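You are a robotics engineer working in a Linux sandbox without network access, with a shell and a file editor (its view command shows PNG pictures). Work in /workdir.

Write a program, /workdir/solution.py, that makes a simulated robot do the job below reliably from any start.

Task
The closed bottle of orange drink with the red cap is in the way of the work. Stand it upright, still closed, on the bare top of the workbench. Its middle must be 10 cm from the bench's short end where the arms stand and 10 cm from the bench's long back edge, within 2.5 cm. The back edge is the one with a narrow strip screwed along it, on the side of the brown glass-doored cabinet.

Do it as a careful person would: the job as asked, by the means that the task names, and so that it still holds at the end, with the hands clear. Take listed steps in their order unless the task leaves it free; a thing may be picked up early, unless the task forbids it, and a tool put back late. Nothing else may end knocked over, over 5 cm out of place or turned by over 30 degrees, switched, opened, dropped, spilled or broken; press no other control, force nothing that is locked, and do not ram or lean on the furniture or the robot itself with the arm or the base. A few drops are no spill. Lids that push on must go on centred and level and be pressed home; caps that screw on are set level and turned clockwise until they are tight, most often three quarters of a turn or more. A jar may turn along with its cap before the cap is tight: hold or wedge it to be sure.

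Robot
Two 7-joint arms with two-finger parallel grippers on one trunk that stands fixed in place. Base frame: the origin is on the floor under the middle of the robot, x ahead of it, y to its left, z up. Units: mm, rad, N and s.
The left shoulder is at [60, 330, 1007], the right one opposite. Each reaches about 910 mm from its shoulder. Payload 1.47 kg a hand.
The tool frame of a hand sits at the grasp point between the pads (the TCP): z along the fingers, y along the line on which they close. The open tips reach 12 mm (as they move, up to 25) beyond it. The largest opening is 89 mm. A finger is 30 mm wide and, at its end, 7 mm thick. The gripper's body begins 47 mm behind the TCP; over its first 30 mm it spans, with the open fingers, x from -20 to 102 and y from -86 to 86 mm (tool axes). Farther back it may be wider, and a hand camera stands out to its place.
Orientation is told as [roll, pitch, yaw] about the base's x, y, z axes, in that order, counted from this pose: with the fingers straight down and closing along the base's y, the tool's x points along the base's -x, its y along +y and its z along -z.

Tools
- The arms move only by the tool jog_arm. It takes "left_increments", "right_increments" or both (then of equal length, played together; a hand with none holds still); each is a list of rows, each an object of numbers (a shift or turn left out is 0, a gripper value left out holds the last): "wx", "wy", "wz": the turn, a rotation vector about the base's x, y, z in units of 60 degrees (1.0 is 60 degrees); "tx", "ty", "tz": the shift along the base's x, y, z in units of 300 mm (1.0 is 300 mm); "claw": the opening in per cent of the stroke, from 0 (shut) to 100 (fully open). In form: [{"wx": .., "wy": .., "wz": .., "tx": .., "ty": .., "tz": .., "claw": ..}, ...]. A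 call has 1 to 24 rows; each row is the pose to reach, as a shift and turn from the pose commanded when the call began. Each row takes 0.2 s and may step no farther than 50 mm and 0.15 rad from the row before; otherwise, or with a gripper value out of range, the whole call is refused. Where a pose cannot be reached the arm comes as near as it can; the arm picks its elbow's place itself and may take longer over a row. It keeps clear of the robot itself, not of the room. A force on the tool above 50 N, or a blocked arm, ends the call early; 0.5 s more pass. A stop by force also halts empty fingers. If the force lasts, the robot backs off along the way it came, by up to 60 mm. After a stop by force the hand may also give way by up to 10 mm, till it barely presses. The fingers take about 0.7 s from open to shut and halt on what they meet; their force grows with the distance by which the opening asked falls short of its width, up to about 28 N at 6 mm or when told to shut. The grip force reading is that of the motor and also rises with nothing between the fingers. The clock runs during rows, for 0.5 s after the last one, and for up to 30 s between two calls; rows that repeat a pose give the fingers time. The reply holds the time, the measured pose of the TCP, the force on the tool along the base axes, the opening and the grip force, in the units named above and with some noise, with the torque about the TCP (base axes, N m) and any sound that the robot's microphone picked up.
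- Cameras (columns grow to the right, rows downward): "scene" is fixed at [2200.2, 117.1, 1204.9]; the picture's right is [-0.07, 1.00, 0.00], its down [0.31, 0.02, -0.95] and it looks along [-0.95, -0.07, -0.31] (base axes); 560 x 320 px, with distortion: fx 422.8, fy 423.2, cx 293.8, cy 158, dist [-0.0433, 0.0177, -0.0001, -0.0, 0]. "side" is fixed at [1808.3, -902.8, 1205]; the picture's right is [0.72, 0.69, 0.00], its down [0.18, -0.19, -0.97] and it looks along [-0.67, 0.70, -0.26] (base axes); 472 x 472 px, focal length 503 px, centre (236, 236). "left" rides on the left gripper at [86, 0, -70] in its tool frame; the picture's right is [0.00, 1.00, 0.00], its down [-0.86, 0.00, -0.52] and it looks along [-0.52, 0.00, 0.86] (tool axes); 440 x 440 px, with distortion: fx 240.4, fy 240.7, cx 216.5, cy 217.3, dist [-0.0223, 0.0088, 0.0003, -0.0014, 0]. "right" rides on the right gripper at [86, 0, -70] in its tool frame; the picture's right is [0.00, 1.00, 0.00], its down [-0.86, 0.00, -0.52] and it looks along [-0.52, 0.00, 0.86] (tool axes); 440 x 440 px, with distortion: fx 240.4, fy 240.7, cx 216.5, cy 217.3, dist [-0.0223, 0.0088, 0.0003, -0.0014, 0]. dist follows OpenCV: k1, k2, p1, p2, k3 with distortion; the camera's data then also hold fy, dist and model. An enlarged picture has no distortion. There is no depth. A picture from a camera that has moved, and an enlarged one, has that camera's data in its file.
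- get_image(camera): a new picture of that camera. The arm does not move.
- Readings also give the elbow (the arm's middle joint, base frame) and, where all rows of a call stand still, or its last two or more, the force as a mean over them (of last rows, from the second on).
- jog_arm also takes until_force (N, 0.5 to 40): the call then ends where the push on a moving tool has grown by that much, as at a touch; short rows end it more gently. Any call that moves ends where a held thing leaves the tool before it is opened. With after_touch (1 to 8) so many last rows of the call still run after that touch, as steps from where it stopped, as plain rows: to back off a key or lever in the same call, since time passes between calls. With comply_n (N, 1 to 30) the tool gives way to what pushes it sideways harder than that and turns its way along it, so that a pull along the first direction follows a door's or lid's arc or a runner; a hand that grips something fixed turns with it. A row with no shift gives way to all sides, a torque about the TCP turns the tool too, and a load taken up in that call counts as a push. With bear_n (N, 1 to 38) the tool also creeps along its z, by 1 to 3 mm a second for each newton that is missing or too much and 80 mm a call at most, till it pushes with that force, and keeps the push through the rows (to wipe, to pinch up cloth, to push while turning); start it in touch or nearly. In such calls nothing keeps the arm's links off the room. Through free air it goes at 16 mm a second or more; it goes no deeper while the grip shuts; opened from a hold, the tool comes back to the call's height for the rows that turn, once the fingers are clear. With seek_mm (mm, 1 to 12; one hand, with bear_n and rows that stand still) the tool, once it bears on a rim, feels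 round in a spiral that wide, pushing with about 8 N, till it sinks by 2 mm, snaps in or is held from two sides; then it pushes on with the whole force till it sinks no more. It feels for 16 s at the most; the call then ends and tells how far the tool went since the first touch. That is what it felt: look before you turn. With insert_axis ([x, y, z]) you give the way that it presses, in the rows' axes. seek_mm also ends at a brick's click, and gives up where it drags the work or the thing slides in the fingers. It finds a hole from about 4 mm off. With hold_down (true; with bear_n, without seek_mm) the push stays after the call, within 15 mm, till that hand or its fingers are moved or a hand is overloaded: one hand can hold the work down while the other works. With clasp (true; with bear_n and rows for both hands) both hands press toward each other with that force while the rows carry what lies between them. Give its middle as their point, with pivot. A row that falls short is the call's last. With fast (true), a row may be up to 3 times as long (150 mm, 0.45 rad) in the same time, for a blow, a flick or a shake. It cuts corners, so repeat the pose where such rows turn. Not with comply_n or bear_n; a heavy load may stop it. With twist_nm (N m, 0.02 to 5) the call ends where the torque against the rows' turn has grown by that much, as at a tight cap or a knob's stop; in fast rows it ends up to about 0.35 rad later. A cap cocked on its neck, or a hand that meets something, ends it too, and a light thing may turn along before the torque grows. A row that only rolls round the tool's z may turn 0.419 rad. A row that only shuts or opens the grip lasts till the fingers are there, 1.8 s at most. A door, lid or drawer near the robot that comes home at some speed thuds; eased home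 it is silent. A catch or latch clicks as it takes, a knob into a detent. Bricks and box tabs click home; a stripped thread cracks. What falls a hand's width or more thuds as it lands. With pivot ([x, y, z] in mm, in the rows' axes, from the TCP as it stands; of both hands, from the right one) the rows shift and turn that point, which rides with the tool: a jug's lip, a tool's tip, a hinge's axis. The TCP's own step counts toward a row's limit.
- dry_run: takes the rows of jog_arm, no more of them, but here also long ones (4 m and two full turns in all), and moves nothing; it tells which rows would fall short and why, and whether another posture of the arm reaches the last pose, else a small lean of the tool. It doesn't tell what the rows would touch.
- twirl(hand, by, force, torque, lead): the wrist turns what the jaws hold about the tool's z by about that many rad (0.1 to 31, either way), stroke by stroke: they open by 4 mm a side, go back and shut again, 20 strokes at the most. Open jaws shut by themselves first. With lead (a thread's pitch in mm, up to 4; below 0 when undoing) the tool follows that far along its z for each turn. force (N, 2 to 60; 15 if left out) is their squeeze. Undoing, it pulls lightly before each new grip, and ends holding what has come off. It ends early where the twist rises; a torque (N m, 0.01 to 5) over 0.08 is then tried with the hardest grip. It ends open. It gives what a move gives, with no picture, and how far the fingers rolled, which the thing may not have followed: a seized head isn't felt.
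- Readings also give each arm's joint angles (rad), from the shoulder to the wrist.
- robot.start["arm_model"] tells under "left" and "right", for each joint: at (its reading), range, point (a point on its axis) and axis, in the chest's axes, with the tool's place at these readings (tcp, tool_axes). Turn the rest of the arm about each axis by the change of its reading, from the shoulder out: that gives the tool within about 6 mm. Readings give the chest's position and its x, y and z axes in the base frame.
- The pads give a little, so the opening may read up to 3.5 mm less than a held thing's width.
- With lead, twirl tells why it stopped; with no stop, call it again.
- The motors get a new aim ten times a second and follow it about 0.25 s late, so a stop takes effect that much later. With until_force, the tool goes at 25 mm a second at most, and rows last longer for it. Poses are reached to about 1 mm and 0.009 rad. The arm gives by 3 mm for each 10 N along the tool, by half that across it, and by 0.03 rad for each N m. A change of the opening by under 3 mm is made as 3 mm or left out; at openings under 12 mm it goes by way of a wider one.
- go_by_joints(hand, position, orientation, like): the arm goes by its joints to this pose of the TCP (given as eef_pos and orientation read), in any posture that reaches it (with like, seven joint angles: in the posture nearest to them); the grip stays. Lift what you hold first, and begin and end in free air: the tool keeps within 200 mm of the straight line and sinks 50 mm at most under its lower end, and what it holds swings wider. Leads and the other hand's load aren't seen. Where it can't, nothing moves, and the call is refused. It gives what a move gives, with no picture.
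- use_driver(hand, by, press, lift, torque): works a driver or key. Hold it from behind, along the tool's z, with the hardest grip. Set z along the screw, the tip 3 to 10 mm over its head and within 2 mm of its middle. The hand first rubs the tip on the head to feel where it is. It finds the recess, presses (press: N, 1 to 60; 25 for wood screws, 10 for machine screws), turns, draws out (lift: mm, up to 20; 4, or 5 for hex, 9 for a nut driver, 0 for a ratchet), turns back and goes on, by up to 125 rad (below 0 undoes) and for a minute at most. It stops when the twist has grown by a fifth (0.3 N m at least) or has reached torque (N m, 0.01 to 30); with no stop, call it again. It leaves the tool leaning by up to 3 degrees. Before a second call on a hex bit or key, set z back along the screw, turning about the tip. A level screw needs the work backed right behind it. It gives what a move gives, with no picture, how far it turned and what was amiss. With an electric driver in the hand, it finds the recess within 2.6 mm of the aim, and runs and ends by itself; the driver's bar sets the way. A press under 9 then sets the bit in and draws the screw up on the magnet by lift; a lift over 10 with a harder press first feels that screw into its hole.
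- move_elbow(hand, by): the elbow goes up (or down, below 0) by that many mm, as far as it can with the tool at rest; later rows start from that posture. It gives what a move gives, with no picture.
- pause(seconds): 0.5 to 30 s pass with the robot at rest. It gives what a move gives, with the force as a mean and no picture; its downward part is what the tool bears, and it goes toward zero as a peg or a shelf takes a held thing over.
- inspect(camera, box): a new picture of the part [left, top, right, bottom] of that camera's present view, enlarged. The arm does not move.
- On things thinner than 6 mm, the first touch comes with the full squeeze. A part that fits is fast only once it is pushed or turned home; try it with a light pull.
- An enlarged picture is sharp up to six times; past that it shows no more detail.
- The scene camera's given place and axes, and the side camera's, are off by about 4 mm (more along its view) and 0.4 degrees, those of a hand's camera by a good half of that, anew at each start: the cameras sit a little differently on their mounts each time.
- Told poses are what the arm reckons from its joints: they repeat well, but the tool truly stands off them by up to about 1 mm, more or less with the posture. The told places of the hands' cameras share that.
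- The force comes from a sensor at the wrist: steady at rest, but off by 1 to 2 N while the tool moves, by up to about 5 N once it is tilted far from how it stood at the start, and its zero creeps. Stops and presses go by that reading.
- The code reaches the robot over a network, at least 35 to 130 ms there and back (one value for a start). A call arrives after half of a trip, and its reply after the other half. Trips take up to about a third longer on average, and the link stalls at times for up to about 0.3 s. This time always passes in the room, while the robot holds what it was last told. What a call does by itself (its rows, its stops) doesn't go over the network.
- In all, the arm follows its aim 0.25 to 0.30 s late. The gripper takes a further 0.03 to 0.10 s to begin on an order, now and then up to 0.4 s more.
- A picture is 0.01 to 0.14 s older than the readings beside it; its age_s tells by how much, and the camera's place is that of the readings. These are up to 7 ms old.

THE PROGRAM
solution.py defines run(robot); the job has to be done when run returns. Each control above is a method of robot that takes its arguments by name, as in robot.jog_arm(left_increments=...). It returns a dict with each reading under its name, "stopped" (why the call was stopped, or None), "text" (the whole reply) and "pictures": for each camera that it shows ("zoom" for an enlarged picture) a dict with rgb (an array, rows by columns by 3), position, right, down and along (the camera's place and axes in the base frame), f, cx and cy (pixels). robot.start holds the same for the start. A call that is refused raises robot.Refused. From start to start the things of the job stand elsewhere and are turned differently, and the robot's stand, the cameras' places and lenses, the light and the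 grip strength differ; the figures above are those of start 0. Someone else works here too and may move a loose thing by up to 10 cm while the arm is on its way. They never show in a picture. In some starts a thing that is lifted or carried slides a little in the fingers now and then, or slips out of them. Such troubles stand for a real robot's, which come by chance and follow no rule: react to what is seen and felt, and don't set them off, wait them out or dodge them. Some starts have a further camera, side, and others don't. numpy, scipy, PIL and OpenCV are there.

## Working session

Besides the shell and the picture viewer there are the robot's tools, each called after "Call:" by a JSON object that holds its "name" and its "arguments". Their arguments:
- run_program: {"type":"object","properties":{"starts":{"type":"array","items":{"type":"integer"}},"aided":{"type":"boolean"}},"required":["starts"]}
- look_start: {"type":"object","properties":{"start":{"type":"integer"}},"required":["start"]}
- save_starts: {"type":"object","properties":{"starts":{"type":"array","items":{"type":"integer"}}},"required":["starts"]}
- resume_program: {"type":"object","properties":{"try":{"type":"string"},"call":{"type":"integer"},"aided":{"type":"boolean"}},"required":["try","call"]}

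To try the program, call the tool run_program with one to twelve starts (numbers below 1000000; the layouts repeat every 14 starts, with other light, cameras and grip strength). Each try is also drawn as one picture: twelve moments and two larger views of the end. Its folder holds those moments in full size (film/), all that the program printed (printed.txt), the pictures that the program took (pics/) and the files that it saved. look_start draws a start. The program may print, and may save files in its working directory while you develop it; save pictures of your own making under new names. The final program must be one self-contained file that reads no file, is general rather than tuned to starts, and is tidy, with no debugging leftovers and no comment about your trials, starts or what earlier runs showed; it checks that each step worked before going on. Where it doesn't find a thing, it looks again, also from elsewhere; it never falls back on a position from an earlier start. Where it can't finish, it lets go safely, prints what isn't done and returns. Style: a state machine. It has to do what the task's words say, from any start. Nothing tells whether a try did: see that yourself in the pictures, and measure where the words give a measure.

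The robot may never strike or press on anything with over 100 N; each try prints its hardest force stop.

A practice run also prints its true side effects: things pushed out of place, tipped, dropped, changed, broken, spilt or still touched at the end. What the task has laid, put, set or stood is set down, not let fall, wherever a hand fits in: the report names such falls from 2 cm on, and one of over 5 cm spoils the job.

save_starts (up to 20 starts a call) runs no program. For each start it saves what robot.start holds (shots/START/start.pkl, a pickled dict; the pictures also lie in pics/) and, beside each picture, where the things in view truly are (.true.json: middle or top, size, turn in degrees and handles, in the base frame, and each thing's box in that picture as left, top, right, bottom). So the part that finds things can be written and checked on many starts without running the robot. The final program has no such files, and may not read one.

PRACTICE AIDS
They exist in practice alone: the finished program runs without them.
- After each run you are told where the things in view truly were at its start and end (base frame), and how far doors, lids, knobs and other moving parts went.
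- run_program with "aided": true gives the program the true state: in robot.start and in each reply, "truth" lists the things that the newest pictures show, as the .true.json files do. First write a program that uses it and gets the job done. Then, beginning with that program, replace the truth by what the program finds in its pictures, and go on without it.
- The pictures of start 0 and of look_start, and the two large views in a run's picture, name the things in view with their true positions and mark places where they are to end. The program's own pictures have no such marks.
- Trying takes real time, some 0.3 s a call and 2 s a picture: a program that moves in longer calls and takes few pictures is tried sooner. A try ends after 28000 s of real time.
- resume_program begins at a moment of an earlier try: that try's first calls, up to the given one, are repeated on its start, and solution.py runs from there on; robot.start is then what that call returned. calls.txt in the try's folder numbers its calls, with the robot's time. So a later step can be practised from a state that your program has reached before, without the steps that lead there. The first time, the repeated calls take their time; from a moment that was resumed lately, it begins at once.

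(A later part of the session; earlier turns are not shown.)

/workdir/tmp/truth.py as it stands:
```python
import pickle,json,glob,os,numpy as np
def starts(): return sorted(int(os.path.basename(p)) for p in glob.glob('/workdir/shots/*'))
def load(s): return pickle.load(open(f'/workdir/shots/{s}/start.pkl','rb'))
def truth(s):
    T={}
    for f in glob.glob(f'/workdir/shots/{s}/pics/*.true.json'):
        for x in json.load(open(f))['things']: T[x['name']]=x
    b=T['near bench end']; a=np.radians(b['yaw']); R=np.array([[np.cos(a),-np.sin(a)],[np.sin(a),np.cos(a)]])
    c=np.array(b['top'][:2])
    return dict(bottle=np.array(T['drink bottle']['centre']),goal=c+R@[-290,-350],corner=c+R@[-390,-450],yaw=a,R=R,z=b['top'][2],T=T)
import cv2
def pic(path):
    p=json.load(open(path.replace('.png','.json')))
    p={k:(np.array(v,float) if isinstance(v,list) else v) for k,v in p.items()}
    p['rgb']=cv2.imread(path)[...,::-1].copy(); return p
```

```bash
cd /workdir && cat parts/d_job*
```

```text
# ----------------------------------------------------------------------------------------- the job
#
# A station is a pose of the bottle: (x, y, z, heading, lean). The point is on its axis at GRIP_HEIGHT,
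# the heading is the hand's, and the bottle leans that way: from STANDING to LYING.

def station_of(bottle, heading):
    return np.r_[bottle.point(GRIP_HEIGHT), heading, np.arctan2(bottle.axis @ level(heading), bottle.axis[2])]


def bottle_at(station):
    axis = tool_axes(*station[3:])[:, 0]
    return Bottle(station[:3] + (BOTTLE_HEIGHT - GRIP_HEIGHT) * axis, axis)


def station_over(spot, height, heading, lean):
    """The station over a spot at which the lowest point of the bottle's foot has this height."""
    return np.r_[spot[:2], height + GRIP_HEIGHT * np.cos(lean) + BOTTLE_RADIUS * abs(np.sin(lean)), heading, lean]


class Hold:
    """How the hand is placed to the bottle: its offset in the station's axes, and its added pitch."""

    def __init__(self, offset, pitch):
        self.offset, self.pitch = np.array(offset, float), pitch

    @classmethod
    def short_by(cls, distance, pitch):
        """The open hand on its way to or from the bottle."""
        return cls([(distance + GRIP_DEPTH) * np.tan(pitch), 0, -distance], pitch)

    @classmethod
    def between(cls, pose, bottle):
        """The shut hand, which has the bottle midway between its fingers."""
        station = station_of(bottle, pose[3])
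        return cls((pose[:3] - station[:3]) @ tool_axes(*station[3:]) * (1, 0, 1), pose[4] - station[4])

    @property
    def is_poor(self):
        return self.offset[0] > MOST_SLIDE or abs(self.pitch - GRIP_PITCH) > MOST_TILT

    @property
    def is_lost(self):
        return self.offset[2] < -FINGERTIPS

    def pose(self, station):
        return station + np.r_[tool_axes(*station[3:]) @ self.offset, 0, self.pitch]

    def station(self, pose):
        return pose - np.r_[tool_axes(pose[3], pose[4] - self.pitch) @ self.offset, 0, self.pitch]


def above(pose):
    """The hand comes down from there, and goes back up to there; a steep hand keeps nearer, for reach."""
    rise = max(LOOK_HEIGHT - pose[2], 0)
    inward = 0.6 * rise * np.sin(pose[4]) ** 2 * unit(pose[:2])
    return np.r_[pose[:2] - inward, pose[2] + rise, pose[3:]]


class Move:
    """Taking the bottle to a spot, where it is set down with this lean. The hand has `heading` when it
    takes up a standing bottle or stands up a lying one, and `last_heading` at the spot."""

    def __init__(self, spot, lean, heading, last_heading):
        self.spot, self.lean, self.heading, self.last_heading = spot, lean, heading, last_heading
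        self.grip_pitch = GRIP_PITCH if lean == STANDING else FETCH_PITCH

    def first_station(self, bottle):
        """A standing bottle can be taken with any heading, a lying one only with its own."""
        return station_of(bottle, heading_of(bottle.axis) if bottle.lies else self.heading)

    def stations(self, first):
        """The bottle is lifted, stood up if need be, and taken to over the spot."""
        heading, lean = first[3], min(first[4], LYING)
        stations = [station_over(first, CARRY_HEIGHT, heading, lean)]
        if lean - self.lean > LYING / 2:
            turn = wrap(self.heading - heading)
            stations += [station_over(first, CARRY_HEIGHT, heading + turn * min(share, 1), lean * min(1.5 - share, 1))
                         for share in np.linspace(0, 1.5, 7)[1:]]
            heading += turn
        last = station_over(self.spot, CARRY_HEIGHT, heading + wrap(self.last_heading - heading), self.lean)
        legs = max(int(np.linalg.norm(last[:2] - first[:2]) / CARRY_LEG) + 1, 3)
        return stations + list(np.linspace(stations[-1], last, legs + 1)[1:])

    def way(self, bottle):
        """All poses of the hand. Where the bottle is laid down, they go on to where it is taken up anew."""
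        first = self.first_station(bottle)
        stations = self.stations(first)
        last = station_over(self.spot, BENCH_HEIGHT, *stations[-1][3:])
        begin = Hold.short_by(APPROACH[0], self.grip_pitch).pose(first)
        holding = map(Hold.short_by(-GRIP_DEPTH, self.grip_pitch).pose, [first, *stations, last])
        end = Hold.short_by(CLEAR, self.grip_pitch).pose(last)
        way = [above(begin), begin, *holding, end, above(end)]
        if self.lean == LYING:
            anew = [Hold.short_by(distance, GRIP_PITCH).pose(last) for distance in APPROACH]
            way += [above(anew[0]), *anew]
        return way


class Job:
    """The state machine. Each state is a method that gives the next state (None at the end) or raises
    Trouble, which leads to `recover`."""

    def __init__(self, robot):
        self.robot = robot
        self.arms = [Arm(robot, "left"), Arm(robot, "right")]
        self.planner = Planner(self.arms)
        pictures = robot.start["pictures"]
        self.fixed_cameras = [name for name in pictures if name not in ("left", "right")]
        self.views = [View(picture, name not in self.fixed_cameras) for name, picture in pictures.items()]
        self.views_are_fresh = True
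        self.sweeps = [10 * DEG, 45 * DEG, -25 * DEG]       # outward headings for the surveys to come
        self.bench = self.bottle = None
        self.arm = self.hold = None         # the arm at work, and its hold while it has the bottle
        self.move = None
        self.troubles = self.attempts = 0
        self.last_trouble = None

    def run(self):
        state = self.survey
        while state is not None:
            print(f"state: {state.__name__}")
            try:
                state = state()
            except Trouble as trouble:
                print(f"trouble: {trouble}")
                self.troubles, self.last_trouble = self.troubles + 1, trouble
                state = self.recover if self.troubles < MOST_TROUBLES else self.give_up

    # Finding things

    def survey(self):
        """Each hand looks down and ahead from high in front of its shoulder."""
        if not self.sweeps:
            self.last_trouble = "the bench's corner was not found"
            return self.give_up
        sweep = self.sweeps.pop(0)
        for arm in sorted(self.arms, key=lambda arm: arm.side * arm.pose[1]):
            arm.move(above(arm.pose))
            down = np.array([390, 220 * arm.side, 1130, sweep * arm.side, 85 * DEG])
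            ahead = down + [80, 0, 0, 0, -45 * DEG]
            if self.planner.travel(arm, [[down, ahead]]) is not None:
                self.views.append(arm.look())
                arm.move(ahead)
                self.views.append(arm.look())
        return self.find_corner

    def find_corner(self):
        """Measure the bench's corner from above it, until two pictures from different places agree."""
        for rough in find_benches(self.views)[:2]:
            self.planner.bench = rough
            edges = np.r_[rough.point(np.linspace(-30, 300, 12), -30), rough.point(-30, np.linspace(-30, 400, 12))]
            places = [rough.point(*place) for place in product((70, 170, 270), (70, 170, 270), (340, 400))]
            found = []
            for _ in range(3):
                view = self.planner.look_at(edges, places)
                if view is None:
                    break
                self.views.append(view)
                places = [place for place in places if np.linalg.norm((place - view.position)[:2]) > 120]
                bench = measure_corner(view, rough)
                for other in found if bench else []:
                    if bench.is_near(other, 10, 1.5 * DEG):
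                        self.bench = Bench((bench.corner + other.corner) / 2, (bench.yaw + other.yaw) / 2)
                        self.planner.bench = self.bench
                        return self.find_bottle
                found += [bench] if bench else []
        return self.survey

    def find_bottle(self):
        """Look for the bottle in the pictures at hand, and then over each part of the bench in reach."""
        targets = [self.bench.point(x, y) for x, y in ((550, 200), (200, 200), (550, 550), (200, 550))]
        if self.bottle is not None:
            targets.insert(0, np.r_[self.bottle.point(GRIP_HEIGHT)[:2], BENCH_HEIGHT])
        views = self.views if self.views_are_fresh else [self.arm.look()] + self.fixed_views()
        self.views_are_fresh = False
        while (bottle := find_bottle(views, self.bench)) is None:
            if not targets:
                raise Trouble("the bottle was not found")
            target = targets.pop(0)
            area = target + [(x, y, 80) for x, y in product((-150, 0, 150), repeat=2)]
            places = target + [(x, y, 450) for x, y in product((-400, -200, 0), (-200, 0, 200))]
            view = self.planner.look_at(area, places)
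            views = [view] + self.fixed_views() if view else []
        self.bottle = bottle
        return self.plan

    # Moving the bottle

    def plan(self):
        """Choose an arm and a move, and bring the hand to its beginning."""
        self.attempts += 1
        if self.attempts > MOST_ATTEMPTS:
            self.last_trouble = self.last_trouble or "the bottle did not stay in its place"
            return self.give_up
        grip = self.bottle.point(GRIP_HEIGHT)
        turns = np.arange(-90, 91, 15) * DEG
        for spot, lean in self.destinations():
            stretch = {arm: np.linalg.norm([grip, spot + GRIP_HEIGHT * UP] - arm.shoulder, axis=1).max()
                       for arm in self.arms}
            for arm in sorted((arm for arm in self.arms if stretch[arm] < REACH), key=stretch.get):
                self.planner.park(self.planner.other(arm))
                headings = product(heading_of(grip - arm.shoulder) + turns, heading_of(spot - arm.shoulder) + turns)
                moves = [Move(spot, lean, *pair) for pair in headings]
                self.arm = arm
                best = self.planner.travel(arm, [move.way(self.bottle) for move in moves])
                if best is not None:
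                    self.move = moves[best]
                    return self.approach
        raise Trouble("no arm can take the bottle toward its place")

    def approach(self):
        """Bring the open hand round the bottle in short steps, looking before each."""
        if self.arm.reading("opening") < 85:
            self.arm.set_claw(100)
        planned = self.bottle
        for distance in APPROACH:
            self.look_at_bottle()
            if np.linalg.norm((self.bottle.top - planned.top)[:2]) > 35:
                print("the bottle is not where it was")
                self.withdraw()
                return self.plan
            if self.bottle.lies:
                distance = max(distance, GRIP_DEPTH)        # so that the fingertips stay off the bench
            station = self.move.first_station(self.bottle)
            self.arm.move(Hold.short_by(distance, self.move.grip_pitch).pose(station), step=25)
        return self.grasp

    def grasp(self):
        self.look_at_bottle()
        if np.linalg.norm(self.bottle.point(GRIP_HEIGHT) - self.arm.pose[:3]) > FINGERTIPS:
            raise Trouble("the bottle is not between the fingers")
        self.arm.set_claw(0)
        if not self.arm.has_bottle:
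            raise Trouble("the fingers did not shut on the bottle")
        self.bottle = measure_bottle(self.arm.look(), self.bottle, 20) or self.bottle
        self.hold = Hold.between(self.arm.pose, self.bottle)
        return self.carry

    def carry(self):
        """Take the bottle low over the bench, so that it would not fall far."""
        for station in self.move.stations(self.hold.station(self.arm.pose)):
            self.bring_to(station)
            if self.hold.is_poor and abs(station[4]) < DEG and is_bare(self.views, station):
                print("the hold has become poor: the bottle is set down here")
                self.move.spot = station[:3]
                break
        return self.set_down

    def set_down(self):
        """Lower the bottle until the bench bears it. If it has slid on the way, lift it and aim once more."""
        spot, heading, lean = self.move.spot, self.arm.pose[3], self.move.lean
        self.lower(station_over(spot, BENCH_HEIGHT - 15, heading, lean))
        if self.check_hold() and abs(self.hold.station(self.arm.pose)[4] - lean) > 5 * DEG:
            self.bring_to(station_over(spot, CARRY_HEIGHT, heading, lean))
            self.lower(station_over(spot, BENCH_HEIGHT - 15, heading, lean))
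        return self.release

    def release(self):
        self.right_bottle()
        self.let_go()
        self.back_off()
        return self.verify

    def verify(self):
        """With the hand clear, check that the bottle stands upright on the bare top, in its place."""
        self.look_at_bottle()
        self.withdraw()
        place = self.bench.coordinates(self.bottle.top)
        height = self.bottle.point(0)[2] - BENCH_HEIGHT
        if self.bottle.tilt > 5 * DEG or np.linalg.norm(place - GOAL) > GOAL_TOLERANCE:
            return self.plan
        if abs(height) > 0.75 * PANEL_THICKNESS:
            raise Trouble(f"the bottle stands {height:.0f} mm over the bench's top")
        print(f"done: the bottle stands {place[0]:.0f} mm from the back edge and {place[1]:.0f} mm from the near end")
        return None

    # When something went wrong

    def recover(self):
        """Get the hand free, with the bottle on the bench, and take up the job from there."""
        self.make_safe()
        return self.survey if self.bench is None else self.find_bottle

    def give_up(self):
        try:
            self.make_safe()
        except Trouble as trouble:
            print(f"trouble: {trouble}")
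        print(f"not done: the bottle has not been stood in its place ({self.last_trouble})")
        return None

    def make_safe(self):
        """Put a held bottle down nearby, standing or lying as it is held, and take the hand away."""
        if self.hold is not None and self.arm.has_bottle:
            station = self.hold.station(self.arm.pose)
            if not self.hold.is_lost:
                spot = next(self.bare_spots(station, within=120), station)
                lean = LYING if self.bottle.lies else STANDING
                self.arm.jog(self.hold.pose(station_over(spot, CARRY_HEIGHT, station[3], lean)), step=15)
                station = self.hold.station(self.arm.pose)
            self.lower(station_over(station, BENCH_HEIGHT - 15, *station[3:]))
            self.right_bottle()
        if self.arm is not None:
            self.let_go()
            self.withdraw()

    # Parts of the states

    def fixed_views(self):
        return [View(self.robot.get_image(camera=name)["pictures"][name], on_hand=False)
                for name in self.fixed_cameras]

    def bare_spots(self, point, within):
        """The spots near a point where the bottle could stand, the nearest first."""
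        spots = [self.bench.point(x, y) for x, y in product(range(100, 700, 40), range(70, 600, 40))]
        distances = np.linalg.norm(np.array(spots)[:, :2] - point[:2], axis=1)
        return (spots[k] for k in np.argsort(distances) if distances[k] < within and is_bare(self.views, spots[k]))

    def destinations(self):
        """Spots to take the bottle to, with its lean there. If no arm can stand it at the goal in one
        move, it is stood on a bare spot nearer to the goal or, if it lies, laid well away from the edges."""
        goal = self.bench.point(*GOAL)
        yield goal, STANDING
        nearer = list(self.bare_spots(goal, within=np.linalg.norm((self.bottle.top - goal)[:2]) - 80))
        yield from ((spot, STANDING) for spot in nearer[::4])
        if self.bottle.lies:
            inner = [spot for spot in self.bare_spots(np.zeros(2), within=750) if self.bench.holds(spot, -120)]
            yield from ((spot, LYING) for spot in inner[:6])

    def look_at_bottle(self):
        """Update the place of the free bottle from the hand's camera."""
        view = self.arm.look()
        if self.bottle.lies:
            bottle = find_bottle([view], self.bench) or self.bottle
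            if np.linalg.norm(bottle.top - view.position) < CLOSE:
                bottle = measure_bottle(view, bottle, 150)
        else:
            bottle = measure_bottle(view, Bottle(self.bottle.top), 150)
        if bottle is None or abs(bottle.top[2] - self.bottle.top[2]) > 35:
            raise Trouble("the bottle is not in view")
        self.bottle = bottle

    def look_at_held_bottle(self):
        """Update the place of the held bottle from the hand's camera. Gives whether it was seen."""
        view = self.arm.look()
        expected = bottle_at(self.hold.station(self.arm.pose))
        seen = measure_bottle(view, expected, 90, pivot=expected.point(MASS_HEIGHT))
        self.bottle = seen or expected
        return seen is not None

    def check_hold(self):
        """Check that the hand still has the bottle, and update the hold. Gives whether it has changed."""
        if not (self.look_at_held_bottle() or self.look_at_held_bottle()) or not self.arm.has_bottle:
            raise Trouble("the bottle has left its place in the fingers")
        hold = Hold.between(self.arm.pose, self.bottle)
        if np.linalg.norm(hold.offset - self.hold.offset) < 3 and abs(hold.pitch - self.hold.pitch) < 2 * DEG:
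            return False
        print("the bottle has slid in the fingers")
        self.hold = hold
        if hold.is_lost:
            raise Trouble("the bottle is slipping out of the fingers")
        return True

    def bring_to(self, station):
        """Bring the held bottle to a station, making up for what it slides in the fingers."""
        for _ in range(4):
            pose = self.hold.pose(station)
            stopped = self.arm.jog(pose, step=20)
            if not self.check_hold():
                return self.arm.check_arrival(pose, stopped)
        raise Trouble("the bottle keeps sliding in the fingers")

    def lower(self, station):
        """Go down toward a station until the bottle touches, and on until its weight is off the hand."""
        hanging = self.arm.weigh()
        if not self.arm.jog(self.hold.pose(station), step=4, until_force=3.0):
            raise Trouble("the bottle has touched nothing")
        for _ in range(4):
            if self.arm.weigh() > hanging + 2.5:
                return
            self.arm.jog(self.arm.pose - [0, 0, 1.2, 0, 0], step=1)

    def right_bottle(self):
        """If the held bottle rests tilted on its foot's rim, tip it upright."""
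        for _ in range(3):
            if not self.look_at_held_bottle() or self.bottle.lies or self.bottle.tilt < 5 * DEG:
                return
            self.hold = Hold.between(self.arm.pose, self.bottle)
            foot = self.bottle.point(0)
            height = foot[2] - BOTTLE_RADIUS * np.sin(self.bottle.tilt)
            self.arm.jog(self.hold.pose(station_over(foot, height, self.arm.pose[3], STANDING)), step=5, until_force=15)

    def let_go(self):
        self.hold = None
        self.arm.set_claw(100)
        if self.arm.reading("opening") < 80:
            raise Trouble("the fingers did not open")
        if not self.bottle.lies:
            self.bottle = Bottle(self.bottle.point(0) + BOTTLE_HEIGHT * UP)

    def back_off(self):
        """Draw the open hand back along its fingers until it is clear of the bottle."""
        pose, fingers = self.arm.pose, self.arm.axes[:, 2]
        missing = CLEAR - (self.bottle.point(GRIP_HEIGHT) - pose[:3]) @ fingers
        if missing > 15 and pose[2] < FREE_HEIGHT:
            pose[:3] -= min(missing, CLEAR) * fingers
            self.arm.jog(pose, step=20)

    def withdraw(self):
        """Take the open hand back from the bottle, and up as far as the arm reaches."""
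        self.back_off()
        if stopped := self.arm.jog(above(self.arm.pose), step=30):
            raise Trouble(f"the {self.arm.name} hand could not withdraw: {stopped}")


def run(robot):
    Job(robot).run()
```

```bash
cd /workdir && cat parts/a_head.py parts/b_vision.py
```

```text
"""Stand the bottle of orange drink on the workbench, 10 cm from its near end and its back edge.

The program is a state machine (class Job). It finds the bench's corner and the bottle in its
pictures, takes the bottle from the side, carries it low, sets it down by touch and checks it.

Lengths are in mm and angles in rad, in the robot's base frame unless said otherwise.
A hand pose is (x, y, z, heading, pitch): the fingers point along the heading and `pitch` below
level, they close along a level line, and the hand's camera is on top.
"""
from itertools import product

import cv2
import numpy as np
from scipy.linalg import null_space
from scipy.ndimage import maximum_filter
from scipy.optimize import least_squares
from scipy.spatial.transform import Rotation

DEG = np.pi / 180
UP = np.array([0.0, 0.0, 1.0])
STANDING, LYING = 0.0, 90 * DEG

# The furniture. Bench coordinates are (distance from the back edge, distance from the near end).
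BENCH_HEIGHT = 720.0
BENCH_WIDTH = 780.0
STRIP_WIDTH = 52
PANEL_THICKNESS = 18.0      # a loose panel covers part of the top
TOOL_HEIGHT = 45.0          # of what lies flat on the bench or the panel
CABINET_CORNER = (-80.0, 460.0)
GOAL = (100.0, 100.0)
GOAL_TOLERANCE = 10.0       # the rest of the job's 25 mm is left for errors of measuring

# The bottle.
BOTTLE_HEIGHT = 192.0
BOTTLE_RADIUS = 29.0
MASS_HEIGHT = 82.0          # of its middle of mass, about which it turns when it slides in the fingers
CAP_RADIUS = 17.0
CAP_HEIGHT = 19.6           # with the red ring under it
CAP_RIMS = ((16.2, 0.0), (17.1, 1.7), (16.8, CAP_HEIGHT))       # radius, depth under the top

# Handling.
GRIP_HEIGHT = 104.0         # over the bottle's foot: above its middle of mass, below its shoulder
GRIP_PITCH = 10 * DEG       # of the fingers to the bottle's foot
FETCH_PITCH = -35 * DEG     # the same for a bottle that lies too far off to be stood up there
GRIP_OPENING = (25.0, 60.0)     # what the fingers read while they have the bottle
GRIP_DEPTH = 4.0            # the TCP goes this far past the bottle's axis
APPROACH = (140.0, 95.0, 50.0, -GRIP_DEPTH)     # the hand stops and looks this far short of the axis
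CLEAR = 95.0                # the hand draws back so far from the bottle's axis
MOST_SLIDE, MOST_TILT = 18.0, 10 * DEG      # in the fingers; beyond this the bottle is taken anew
FINGERTIPS = 15.0           # a bottle this far beyond the TCP is slipping out
CARRY_HEIGHT = BENCH_HEIGHT + PANEL_THICKNESS + 20      # of the bottle's foot
CARRY_LEG = 100.0
FREE_HEIGHT = BENCH_HEIGHT + PANEL_THICKNESS + BOTTLE_HEIGHT + 12   # nothing on the bench is higher
LOOK_HEIGHT = FREE_HEIGHT + 85
REACH = 900.0
ARM_GAP = 70.0              # the robot keeps its arms this far apart
CLOSE = 170.0               # from this near a hand's camera shows the cap's shape well
CAMERA_PLACE = np.array([86.0, 0.0, -70.0])     # in the tool frame
CAMERA_AXES = np.array([[0, 1, 0], [-0.86, 0, -0.52], [-0.52, 0, 0.86]])

MOST_TROUBLES = 8
MOST_ATTEMPTS = 8


class Trouble(Exception):
    """A step did not go as it should."""


def wrap(angle):
    return (angle + np.pi) % (2 * np.pi) - np.pi


def unit(vector):
    return vector / np.linalg.norm(vector, axis=-1, keepdims=True)


def angle_between(first, second):
    return np.arccos(np.clip(unit(first) @ unit(second), -1, 1))


def level(heading):
    """The level unit vector(s) with this heading."""
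    return np.stack([np.cos(heading), np.sin(heading), np.zeros_like(heading)], axis=-1)


def heading_of(vector):
    return np.arctan2(vector[..., 1], vector[..., 0])


def tool_axes(heading, pitch):
    """The tool's x, y and z axes as columns; takes numbers or arrays."""
    ahead, pitch = level(heading), np.asarray(pitch)[..., None]
    x = np.sin(pitch) * ahead + np.cos(pitch) * UP
    z = np.cos(pitch) * ahead - np.sin(pitch) * UP
    return np.stack([x, np.cross(z, x), z], axis=-1)


class Bench:
    """The corner between the back edge and the near end, and the near end's direction."""

    def __init__(self, corner, yaw):
        self.corner, self.yaw = np.asarray(corner, float), yaw
        self.axes = np.array([[np.cos(yaw), np.sin(yaw)], [-np.sin(yaw), np.cos(yaw)]])

    def point(self, x, y, height=0.0):
        """Bench coordinates to the base frame."""
        flat = np.stack(np.broadcast_arrays(x, y), axis=-1) @ self.axes + self.corner
        return np.concatenate([flat, np.full_like(flat[..., :1], BENCH_HEIGHT + height)], axis=-1)

    def coordinates(self, points):
        return (points[..., :2] - self.corner) @ self.axes.T

    def is_near(self, other, distance, angle):
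        return np.linalg.norm(self.corner - other.corner) < distance and abs(wrap(self.yaw - other.yaw)) < angle

    def holds(self, point, margin):
        """Whether a point is over the bench, or less than `margin` beside it."""
        x, y = self.coordinates(point)
        return -margin < x < BENCH_WIDTH + margin and -margin < y


class Bottle:
    """The middle of the cap's top, and the direction from the foot to it."""

    def __init__(self, top, axis=UP):
        self.top, self.axis = top, axis

    def point(self, height):
        """The point(s) of the axis at this distance from the foot."""
        return self.top + np.multiply.outer(np.subtract(height, BOTTLE_HEIGHT), self.axis)

    @property
    def tilt(self):
        return angle_between(self.axis, UP)

    @property
    def lies(self):
        return self.tilt > LYING / 2


# ------------------------------------------------------------------------------------ the pictures

class View:
    """A picture, its camera, and how much each pixel looks like wood, floor, cap and drink."""

    def __init__(self, picture, on_hand):
        self.on_hand = on_hand
        self.position = np.array(picture["position"], float)
        self.axes = np.array([picture["right"], picture["down"], picture["along"]], float)
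        self.focal = np.array([picture["f"], picture.get("fy", picture["f"])], float)
        self.centre = np.array([picture["cx"], picture["cy"]], float) - 0.25
        self.lens = np.array(picture.get("dist", np.zeros(5)), float)
        self.rgb = cv2.GaussianBlur(np.asarray(picture["rgb"], np.float32), (0, 0), 0.8)
        self.size = np.array(self.rgb.shape[1::-1])
        red, green, blue = np.moveaxis(self.rgb, -1, 0)
        self.warmth = (red - blue) / np.maximum(red + blue, 100)
        excess = red - green - 2.5 * np.maximum(green - blue, 0)
        self.redness = excess / np.maximum(red, 60)
        self.red = np.uint8((self.redness > 0.3) & (excess > 0.5 * maximum_filter(excess, 5)))
        self.juice = (green - blue - 0.5 * np.abs(red - green)) / np.maximum(red, 60)

    def project(self, points):
        """The pixels of these points, and whether they are in view."""
        local = (points - self.position) @ self.axes.T
        x, y = np.moveaxis(np.clip(local[..., :2] / np.maximum(local[..., 2:], 1), -2, 2), -1, 0)
        k1, k2, p1, p2, k3 = self.lens
        r2 = x * x + y * y
        scale = 1 + r2 * (k1 + r2 * (k2 + r2 * k3)) + 2 * (p1 * y + p2 * x)
        pixels = self.centre + self.focal * np.stack([x * scale + p2 * r2, y * scale + p1 * r2], axis=-1)
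        seen = (local[..., 2] > 1) & (pixels >= 0).all(axis=-1) & (pixels <= self.size - 1).all(axis=-1)
        return pixels, seen & (clear_of_fingers(x, y) if self.on_hand else True)

    def sample(self, image, points):
        """The values of one of the view's images at a 2-D array of points; NaN where out of view."""
        pixels, seen = self.project(points)
        values = cv2.remap(image, pixels.astype(np.float32), None, cv2.INTER_LINEAR)
        values[~seen] = np.nan
        return values

    def rays(self, pixels):
        matrix = np.array([[self.focal[0], 0, self.centre[0]], [0, self.focal[1], self.centre[1]], [0, 0, 1]])
        flat = cv2.undistortPoints(np.array(pixels, float).reshape(-1, 1, 2), matrix, self.lens).reshape(-1, 2)
        return unit(np.c_[flat, np.ones(len(flat))] @ self.axes)


def clear_of_fingers(x, y):
    """Whether a hand camera sees past its own open gripper in this direction (right/along, down/along)."""
    return (y < 0.66) & ((y < 0.1) | (np.abs(x) < 0.3))


def mean_seen(values, axis, least=1):
    """The mean of the values that are not NaN; it shrinks toward 0 where they are fewer than `least`."""
    return np.nansum(values, axis=axis) / np.maximum(np.isfinite(values).sum(axis=axis), least)


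def find_benches(views):
    """Rough places of the bench, the likeliest first.

    The pictures are laid onto the plane of the bench's top. There the bench is a rectangle that is
    wooden in all of them, and no picture may show the blue floor in it."""
    cell = 10
    xs, ys = np.arange(-200, 1700, cell), np.arange(-1400, 1400, cell)
    plane = np.stack(np.broadcast_arrays(xs[None, :], ys[:, None], BENCH_HEIGHT), axis=-1)
    warmth = np.array([view.sample(view.warmth, plane) for view in views])
    surveyed = np.isfinite(warmth[[view.on_hand for view in views]]).any(axis=0)
    floor = np.nan_to_num(np.clip(-warmth / 0.1 - 1, 0, 1)).max(axis=0)
    wood = mean_seen(np.clip(warmth / 0.05, 0, 1), axis=0) * (1 - floor)
    top = np.float32(np.where(surveyed, 1.5 * wood - 0.5, -0.5 * floor) - 0.5 * floor)
    too_far = np.hypot(plane[..., 0], np.maximum(np.abs(plane[..., 1]) - 330, 0)) > 1100

    offsets = np.stack(np.meshgrid(*[np.arange(-1200, 1201, cell)] * 2), axis=-1)
    found = []
    for yaw in np.arange(-180, 180, 2.5) * DEG:
        x, y = np.moveaxis(Bench((0, 0), yaw).coordinates(offsets), -1, 0)
        depth = np.where(y < 900, np.minimum.reduce([x, y, BENCH_WIDTH - x]), -np.inf)
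        rim = np.clip(depth / cell, -1, 1) * (np.abs(depth) < 50) * np.where(np.hypot(x, y) < 350, 2, 1)
        score = cv2.filter2D(top, -1, np.float32(rim), borderType=cv2.BORDER_CONSTANT)
        score -= 2 * cv2.filter2D(floor, -1, np.float32(depth > 20), borderType=cv2.BORDER_CONSTANT)
        score[too_far] = -np.inf
        row, column = np.unravel_index(score.argmax(), score.shape)
        found.append((score.max(), Bench((xs[column], ys[row]), yaw)))
    benches = []
    for _, bench in sorted(found, key=lambda each: -each[0]):
        if not any(bench.is_near(other, 100, 15 * DEG) for other in benches):
            benches.append(bench)
    return benches[:3]


def measure_corner(view, rough):
    """The bench as a close picture shows it, or None where the picture does not show, near the rough
    place, the near end, the back edge and the seam of the strip along it."""
    across = np.arange(-70.0, 130)          # the lines tried, 1 mm apart
    near = np.abs(across) <= 60

    def steps(lines):
        """How sharply wood gives way to something else at each line."""
        inside, outside = np.roll(lines, -2, axis=0), np.roll(lines, 2, axis=0)
        change = np.linalg.norm(inside - outside, axis=-1) / (np.linalg.norm(inside, axis=-1) + 30)
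        return mean_seen(np.minimum(change / 0.25, 1) * (inside[..., 0] > inside[..., 2]), axis=1, least=40)

    def seams(lines):
        """How much each line is darker than the wood on both its sides."""
        grey = lines.sum(axis=-1) + 30
        sides = np.minimum(np.roll(grey, -4, axis=0), np.roll(grey, 4, axis=0))
        return mean_seen(np.clip((sides / grey - 1) / 0.08, 0, 1), axis=1, least=40)

    fits = []
    for turn in np.arange(-6, 6.1, 0.25) * DEG:
        bench = Bench(rough.corner, rough.yaw + turn)
        back = view.sample(view.rgb, bench.point(across[:, None], np.arange(20.0, 440, 3)))
        end = view.sample(view.rgb, bench.point(np.arange(20.0, 290, 3), across[:, None]))
        back_step, end_step = steps(back), steps(end)
        seam = np.roll(maximum_filter(seams(back), 5), -STRIP_WIDTH)
        x, y = np.argmax((back_step + seam) * near), np.argmax(end_step * near)
        fits.append(((back_step[x], seam[x], end_step[y]), Bench(bench.point(across[x], across[y])[:2], bench.yaw)))
    evidence, bench = max(fits, key=lambda fit: sum(fit[0]))
    return bench if min(evidence) > 0.45 else None


def red_patches(view):
    """The outline of each red patch, the direction to it, and its distance if it were the cap.
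    A strip close by, like the ring under the cap, counts as part of it; hollows made by glare don't."""
    outlines, _ = cv2.findContours(view.red, cv2.RETR_EXTERNAL, cv2.CHAIN_APPROX_NONE)
    outlines = sorted((outline[:, 0] for outline in outlines if len(outline) >= 8), key=len, reverse=True)[:12]
    while outlines:
        outline = outlines.pop(0)
        for k, strip in enumerate(outlines):
            gap = -cv2.pointPolygonTest(outline, strip.mean(axis=0), True)
            if len(strip) > 0.4 * len(outline) and gap < 0.08 * len(outline):
                outline = np.r_[outline, outlines.pop(k)]
                break
        hull = cv2.convexHull(outline)
        outline = np.array([point for point in outline.tolist() if cv2.pointPolygonTest(hull, point, True) < 2])
        rays = view.rays(outline)
        middle = unit(rays.mean(axis=0))
        spread = np.linalg.norm(rays - middle, axis=1).mean() + 0.5 / view.focal[0]
        yield outline, middle, CAP_RADIUS / spread


def likeness(view, bottle):
    """How much the view shows this bottle, 0 to 1: a red cap, and orange that ends at its sides."""
    body = bottle.point(np.linspace(20, 125, 8))
    side = (BOTTLE_RADIUS + 16) * unit(np.cross(bottle.axis, body - view.position))
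    middle, *sides = view.sample(view.juice, np.array([body, body + side, body - side]))
    contrast = np.clip((middle - np.fmax(*sides)) / 0.08, 0, 1) * (middle > 0.1)
    cap = view.sample(view.redness, bottle.point([[BOTTLE_HEIGHT - CAP_HEIGHT / 2]]))
    return mean_seen(contrast, axis=0, least=4) * (0.4 + 0.6 * (cap[0, 0] > 0.25))


def find_bottle(views, bench):
    """The bottle, standing or lying on the bench or the panel, or None."""
    guesses = []
    for view in (view for view in views if view.on_hand):
        for (_, ray, distance), support in product(red_patches(view), (0, PANEL_THICKNESS)):
            for height, axes in ((BOTTLE_HEIGHT - CAP_HEIGHT / 2, [UP]),
                                 (BOTTLE_RADIUS, level(np.arange(0, 360, 6) * DEG))):
                reach = (BENCH_HEIGHT + support + height - view.position[2]) / ray[2]
                cap = view.position + reach * ray
                if 0.6 < reach / distance < 1.5 and bench.holds(cap, 200):
                    guesses += [Bottle(cap + axis * CAP_HEIGHT / 2, axis) for axis in axes]
    scores = [sum(likeness(view, guess) for view in views) for guess in guesses]
    return guesses[np.argmax(scores)] if max(scores, default=0) > 0.7 else None


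def measure_bottle(view, expected, within, pivot=None):
    """The bottle from the outline of its cap, or None if no cap is so near to the expected one.
    Its axis is as expected, or passes through `pivot`, unless a close picture clearly shows otherwise."""
    angles = np.linspace(0, 2 * np.pi, 90, endpoint=False)
    normals = np.c_[np.cos(angles), np.sin(angles)]

    def misses(top, axis, outline):
        """How many pixels each point of the outline lies outside the cap's."""
        ring = normals @ null_space(axis[None]).T
        rims = np.concatenate([top + radius * ring - depth * axis for radius, depth in CAP_RIMS])
        return (outline @ normals.T - (view.project(rims)[0] @ normals.T).max(axis=0)).max(axis=1) + 0.65

    def fit(top, outline, axis_of, unknowns):
        """The bottle that fits best, and its misfit. The unknowns are its top and what else `axis_of` needs."""
        x = np.r_[top, np.zeros(unknowns - 3)]
        for loss in ("soft_l1", "cauchy"):
            best = least_squares(lambda x: misses(x[:3], axis_of(x), outline), x, loss=loss, f_scale=0.7, max_nfev=60)
            x = best.x
        return Bottle(x[:3], axis_of(x)), best.cost

    def usual_axis(top):
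        return expected.axis if pivot is None else unit(top - pivot)

    def free_axis(x):
        return unit(expected.axis + null_space(expected.axis[None]) @ x[3:] / 100)

    for outline, ray, distance in red_patches(view):
        top = view.position + distance * ray + expected.axis * CAP_HEIGHT / 2
        outline = outline[((outline > 0) & (outline < view.size - 1)).all(axis=1)]
        if len(outline) < 30 or np.linalg.norm(top - expected.top) > within + 0.4 * distance:
            continue
        bottle, misfit = fit(top, outline, usual_axis, 3)
        if distance < CLOSE and angle_between(bottle.axis, -ray) > 25 * DEG:      # end-on, a tilt is ambiguous
            tilted, tilted_misfit = fit(top, outline, free_axis, 5)
            if angle_between(tilted.axis, bottle.axis) > 5 * DEG and tilted_misfit < 0.75 * misfit:
                bottle = tilted
        on_outline = np.abs(misses(bottle.top, bottle.axis, outline)) < 1 + 0.5 * view.focal[0] / distance
        if on_outline.mean() > 0.55 and np.linalg.norm(bottle.top - expected.top) < within:
            return bottle
    return None


def is_bare(views, spot):
    """Whether a picture shows plain wood all round this spot, with no thing and no edge on it."""
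    rings = np.multiply.outer(np.linspace(5, 55, 11), level(np.arange(0, 360, 10) * DEG))
    disc = np.r_[spot[:2], BENCH_HEIGHT + PANEL_THICKNESS] + rings
    for view in views:
        colours = view.sample(view.rgb, disc).reshape(-1, 3)
        if view.on_hand and np.isfinite(colours).all():
            usual = np.median(colours, axis=0)
            oddness = np.linalg.norm(colours - usual, axis=1) / np.linalg.norm(usual)
            if usual[0] > 1.1 * usual[2] and np.percentile(oddness, 98) < 0.12:
                return True
    return False
```

```bash
cd /workdir && ls runs | tail -14; cat tmp/trace.py; cat tmp/inject.py; cat tmp/fake.py tmp/t_plan.py; cat runs/028_start8/trace.txt | cut -c1-260; cat runs/028_start8/printed.txt
```

```text
027_start8
027_start9
028_start1
028_start10
028_start11
028_start12
028_start14
028_start2
028_start3
028_start4
028_start5
028_start6
028_start8
028_start9


# ---- development trace
_run = run
import builtins
def print(*a):
    line=' '.join(map(str,a))
    with open('trace.txt','a') as f: f.write(line+'\n')
    if not line.startswith((' ','state:')): builtins.print(line)
def run(robot):
    import time
    np.set_printoptions(precision=1,suppress=True,linewidth=200)
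    call=Arm.call
    def traced(self,control,**k):
        r=call(self,control,**k)
        p=self.pose
        if control=='dry_run': print('      dry',self.readings['text'][:200])
        elif control!='get_image':
            print(f"   {self.readings['clock']:6.1f} {control[:5]} {self.name[0]} {p[:3].round()} {np.degrees(p[3:]).round()} open {self.reading('opening')} F {self.reading('force')} q {self.joints} {r or ''}")
        elif 'truth' in self.readings:
            T={t['name']:t for t in self.readings['truth']}; b=T.get('drink bottle'); c=T.get('bottle cap'); d=level(p[3])
            if b:
                e=np.array(b['centre'])-p[:3]; out=f"      truth {b['centre']} tilt {b.get('tilt')} ahead {e@d:.1f} up {e[2]:.1f}"
                if c:
                    a=unit(np.array(c['centre'])-b['centre']); out+=f" lean {np.degrees(np.arcsin(a@d)):.1f} axis at tcp {e@d-e[2]*(a@d)/max(a[2],.1):.1f} cap {c['centre']}"
                print(out)
            else: print('      truth none')
        return r
    Arm.call=traced
    global measure_bottle
    mb=measure_bottle
    def measure_bottle(*a,**k):
        b=mb(*a,**k); print('      seen ',None if b is None else f"{b.point(94)} tilt {np.degrees(np.arccos(min(1,b.axis[2]))):.1f}"); return b
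    _run(robot)


# ---- development: faults of my own making, to exercise the recovery
_traced = run
def run(robot):
    rng=np.random.default_rng(int(np.asarray(robot.start['pictures']['left']['rgb']).sum()))
    bring=Job.bring_to; n=[0]; when=rng.integers(2,5)
    def faulty(self,station):
        n[0]+=1
        if n[0]==when:
            a=self.arm; key=f'{a.name}_increments'; p=a.pose; goal=self.hold.pose(station); goal[3]=p[3]+wrap(goal[3]-p[3])
            if MODE=='drop':
                rows=a.rows(np.linspace(p,goal,7)[1:])
                for k,r in enumerate(rows[key]): r['claw']=70 if 1<=k<=3 else 0
                a.call('jog_arm',**rows)
            if MODE=='topple':
                a.move(p+[0,0,-8,0,28*DEG]); a.set_claw(100); a.call('pause',seconds=1.5); a.set_claw(0)
            if MODE=='side':
                a.move(p+[0,0,-4,0,0]); w=level(p[3])*rng.choice([-1,1])*27/60
                a.call('jog_arm',**{key:[dict(zip(('wx','wy','wz'),(w*k/5).tolist())) for k in range(1,6)]}); a.set_claw(100)
                back=-a.axes[:,2]*70/300; a.call('jog_arm',**{key:[dict(zip(('tx','ty','tz'),(back*k/2).tolist())) for k in (1,2)]})
                a.call('jog_arm',**{key:[dict(zip(('wx','wy','wz'),(-w*k/5).tolist())) for k in range(1,6)]}); a.set_claw(0); print('injected'); self.check_hold()
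            print('injected',MODE,'at leg',when)
        return bring(self,station)
    Job.bring_to=faulty
    _traced(robot)
"""Kinematic stand-in for the robot, to check planned ways against the true cabinet offline."""
import sys; sys.path.insert(0,'/workdir/tmp')
from truth import *
from scipy.spatial.transform import Rotation
class Fake:
    class Refused(Exception): pass
    def __init__(s,S,start,bench):
        s.S=S; s.start=dict(start); s.r=dict(start); s.arms={n:S.Arm(s,n) for n in('left','right')}; s.bench=bench; s.log=[]; s.gap=1e9; s.low=1e9
    def setq(s,n,q):
        a=s.arms[n]; _,_,p,R=a.chain(q[None]); s.r[n+'_joint angles']=q; s.r[n+'_eef_pos']=p[0]; s.r[n+'_orientation']=Rotation.from_matrix(R[0]@a.FINGERS_DOWN).as_euler('xyz')
        b=a.balls(q[None])[0]; o=(s.bench.coordinates(b)-(-100,490))*(1,-1); s.gap=min(s.gap,(np.linalg.norm(np.maximum(o,0),axis=-1)-a.RADII).min())
    def go_by_joints(s,hand,position,orientation,like):
        for q in np.linspace(s.r[hand+'_joint angles'],like,15): s.setq(hand,q)
        s.log.append('go'); return dict(s.r)
    def jog_arm(s,**k):
        for n in('left','right'):
            rows=k.get(n+'_increments')
            if not rows: continue
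            a=s.arms[n]; a.readings=s.r; p0,R0=a.pose[:3],a.axes; q=a.joints
            for w in rows:
                R=Rotation.from_rotvec(np.array([w.get(c,0) for c in('wx','wy','wz')])*np.pi/3).as_matrix()@R0; x,y,z=R.T
                pose=np.r_[p0+300*np.array([w.get(c,0) for c in('tx','ty','tz')]),np.arctan2(y[0],-y[1]),np.arctan2(-z[2],x[2])]
                q=a.solve(pose[None],q[None],5)[0][0]; s.setq(n,q)
        s.log.append('jog'); return dict(s.r)
    def get_image(s,camera): return {}
    def dry_run(s,**k): return {'text':'every row is in reach'}
import sys,time,types; sys.path.insert(0,'/workdir/tmp')
from fake import *
S=types.ModuleType('S'); exec(''.join(open(f'/workdir/parts/{n}.py').read() for n in('a_head','b_vision','c_arm','d_job')),S.__dict__)
np.set_printoptions(precision=1,suppress=True,linewidth=200)
def job(s,tool=None):
    st=load(s); t=truth(s); f=Fake(S,st,S.Bench(t['corner'],t['yaw'])); j=S.Job(f); j.bench=j.planner.bench=f.bench
    for a in j.arms:
        a.move(np.maximum(a.pose,[-np.inf,-np.inf,1080,-np.inf,-np.inf])); a.readings=f.r
    for a in sorted(j.arms,key=lambda a:a.side*a.pose[1]): j.planner.park(a)
    return j,f,t
def follow(j,f):
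    a=j.arm; low=1e9; ease=9; hmin=1e9
    for p in j.way(*j.headings)[1:]:
        a.move(p); b=a.balls(a.joints[None])[0]; low=min(low,(b[:6,2]-a.RADII[:6]).min()-720); ease=min(ease,a.solve(p[None],a.joints[None],2)[1][0])
    return low,ease
if __name__=='__main__':
  for th in (45,):
    S.TOOL_HEIGHT=th
    for s in ([0,3] if th==75 else range(14)):
        j,f,t=job(s); c=np.array(t['T']['drink bottle']['centre']); j.bottle=S.Bottle(c+[0,0,98]); t0=time.time()
        try:
            j.plan(); dt=time.time()-t0; print(th,s,j.arm.name,np.degrees(j.headings),j.bench.coordinates(c),j.bench.coordinates(j.spot),'low,ease %.0f %.2f'%follow(j,f),'gap',round(f.gap),round(dt,1))
        except S.Trouble as e: print(th,s,e)
state: survey
      1.1 jog_a l [ 440.   54. 1026.] [180.  90.] open 88.8 F [ 0.5  0.1 -0.6] q [ 0.4 -0.   0.2  1.9  0.   1.3 -2.5] 
      3.2 go_by l [ 434.  112. 1068.] [-117.   91.] open 88.8 F [ 0.6  0.1 -0.1] q [ 0.4 -0.2  0.2  1.9  0.   1.3 -1.5] 
      5.2 go_by l [ 417.  169. 1102.] [-53.  88.] open 88.8 F [ 0.1 -0.2 -0.1] q [ 0.3 -0.3  0.1  2.   0.   1.4 -0.5] 
      7.2 go_by l [ 390.  221. 1130.] [10. 85.] open 88.8 F [ 0.1 -0.2 -0.4] q [ 0.2 -0.5  0.1  2.  -0.   1.5  0.5] 
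      dry every row is in reach
      truth [676.0, -257.0, 832.0] tilt 0 ahead 197.5 up -298.4 lean 0.0 axis at tcp 197.5 cap [676.0, -257.0, 922.0]
      9.6 jog_a l [ 469.  219. 1130.] [10. 40.] open 88.8 F [ 0.7 -0.6  0.8] q [ 0.1 -0.7  0.3  2.5 -0.4  0.6  0.8] 
      truth [676.0, -257.0, 832.0] tilt 0 ahead 121.2 up -297.8 lean 0.0 axis at tcp 121.2 cap [676.0, -257.0, 922.0]
     11.0 jog_a r [ 488. -337. 1028.] [180.  90.] open 88.8 F [ 0.2 -0.3  0.2] q [-1.7  0.7  2.   2.  -0.6  1.5 -2.6] 
state: find_corner
trouble: the right arm has no free way home
state: recover
state: survey
     14.9 go_by l [ 390.  220. 1130.] [45. 85.] open 88.8 F [ 0.5  0.1 -0.3] q [ 0.  -0.5  0.3  2.   0.   1.5  1. ] 
      dry every row is in reach
      truth [676.0, -257.0, 832.0] tilt 0 ahead -136.2 up -298.2 lean 0.0 axis at tcp -136.2 cap [676.0, -257.0, 922.0]
     17.5 jog_a l [ 470.  219. 1130.] [45. 40.] open 88.8 F [ 0.4 -0.3  0. ] q [-0.1 -0.5  0.6  2.2 -0.6  1.1  1.5] 
      truth [676.0, -257.0, 832.0] tilt 0 ahead -191.6 up -298.1 lean 0.0 axis at tcp -191.6 cap [676.0, -257.0, 922.0]
state: find_corner
trouble: the right arm has no free way home
state: recover
state: survey
     21.7 go_by l [ 430.  240. 1119.] [17. 68.] open 88.8 F [ 0.2 -0.3  0. ] q [-0.1 -0.5  0.4  2.1 -0.2  1.3  0.6] 
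     23.5 go_by l [ 390.  220. 1130.] [-25.  85.] open 88.8 F [0.5 0.  0.2] q [ 0.  -0.5  0.2  2.1  0.1  1.5 -0.2] 
      dry every row is in reach
      truth [676.0, -257.0, 832.0] tilt 0 ahead 460.2 up -297.8 lean 0.0 axis at tcp 460.2 cap [676.0, -257.0, 922.0]
     25.9 jog_a l [ 470.  220. 1130.] [-25.  40.] open 88.8 F [-0.1 -0.9  1.1] q [ 0.2 -0.7  0.   2.6  0.4  0.5 -0.5] 
      truth [676.0, -257.0, 832.0] tilt 0 ahead 389.6 up -298.5 lean 0.0 axis at tcp 389.6 cap [676.0, -257.0, 922.0]
state: find_corner
trouble: the right arm has no free way home
state: recover
state: survey
state: give_up
not done: the bottle has not been stood in its place (the bench's corner was not found)
trouble: the right arm has no free way home
trouble: the right arm has no free way home
trouble: the right arm has no free way home
not done: the bottle has not been stood in its place (the bench's corner was not found)
```

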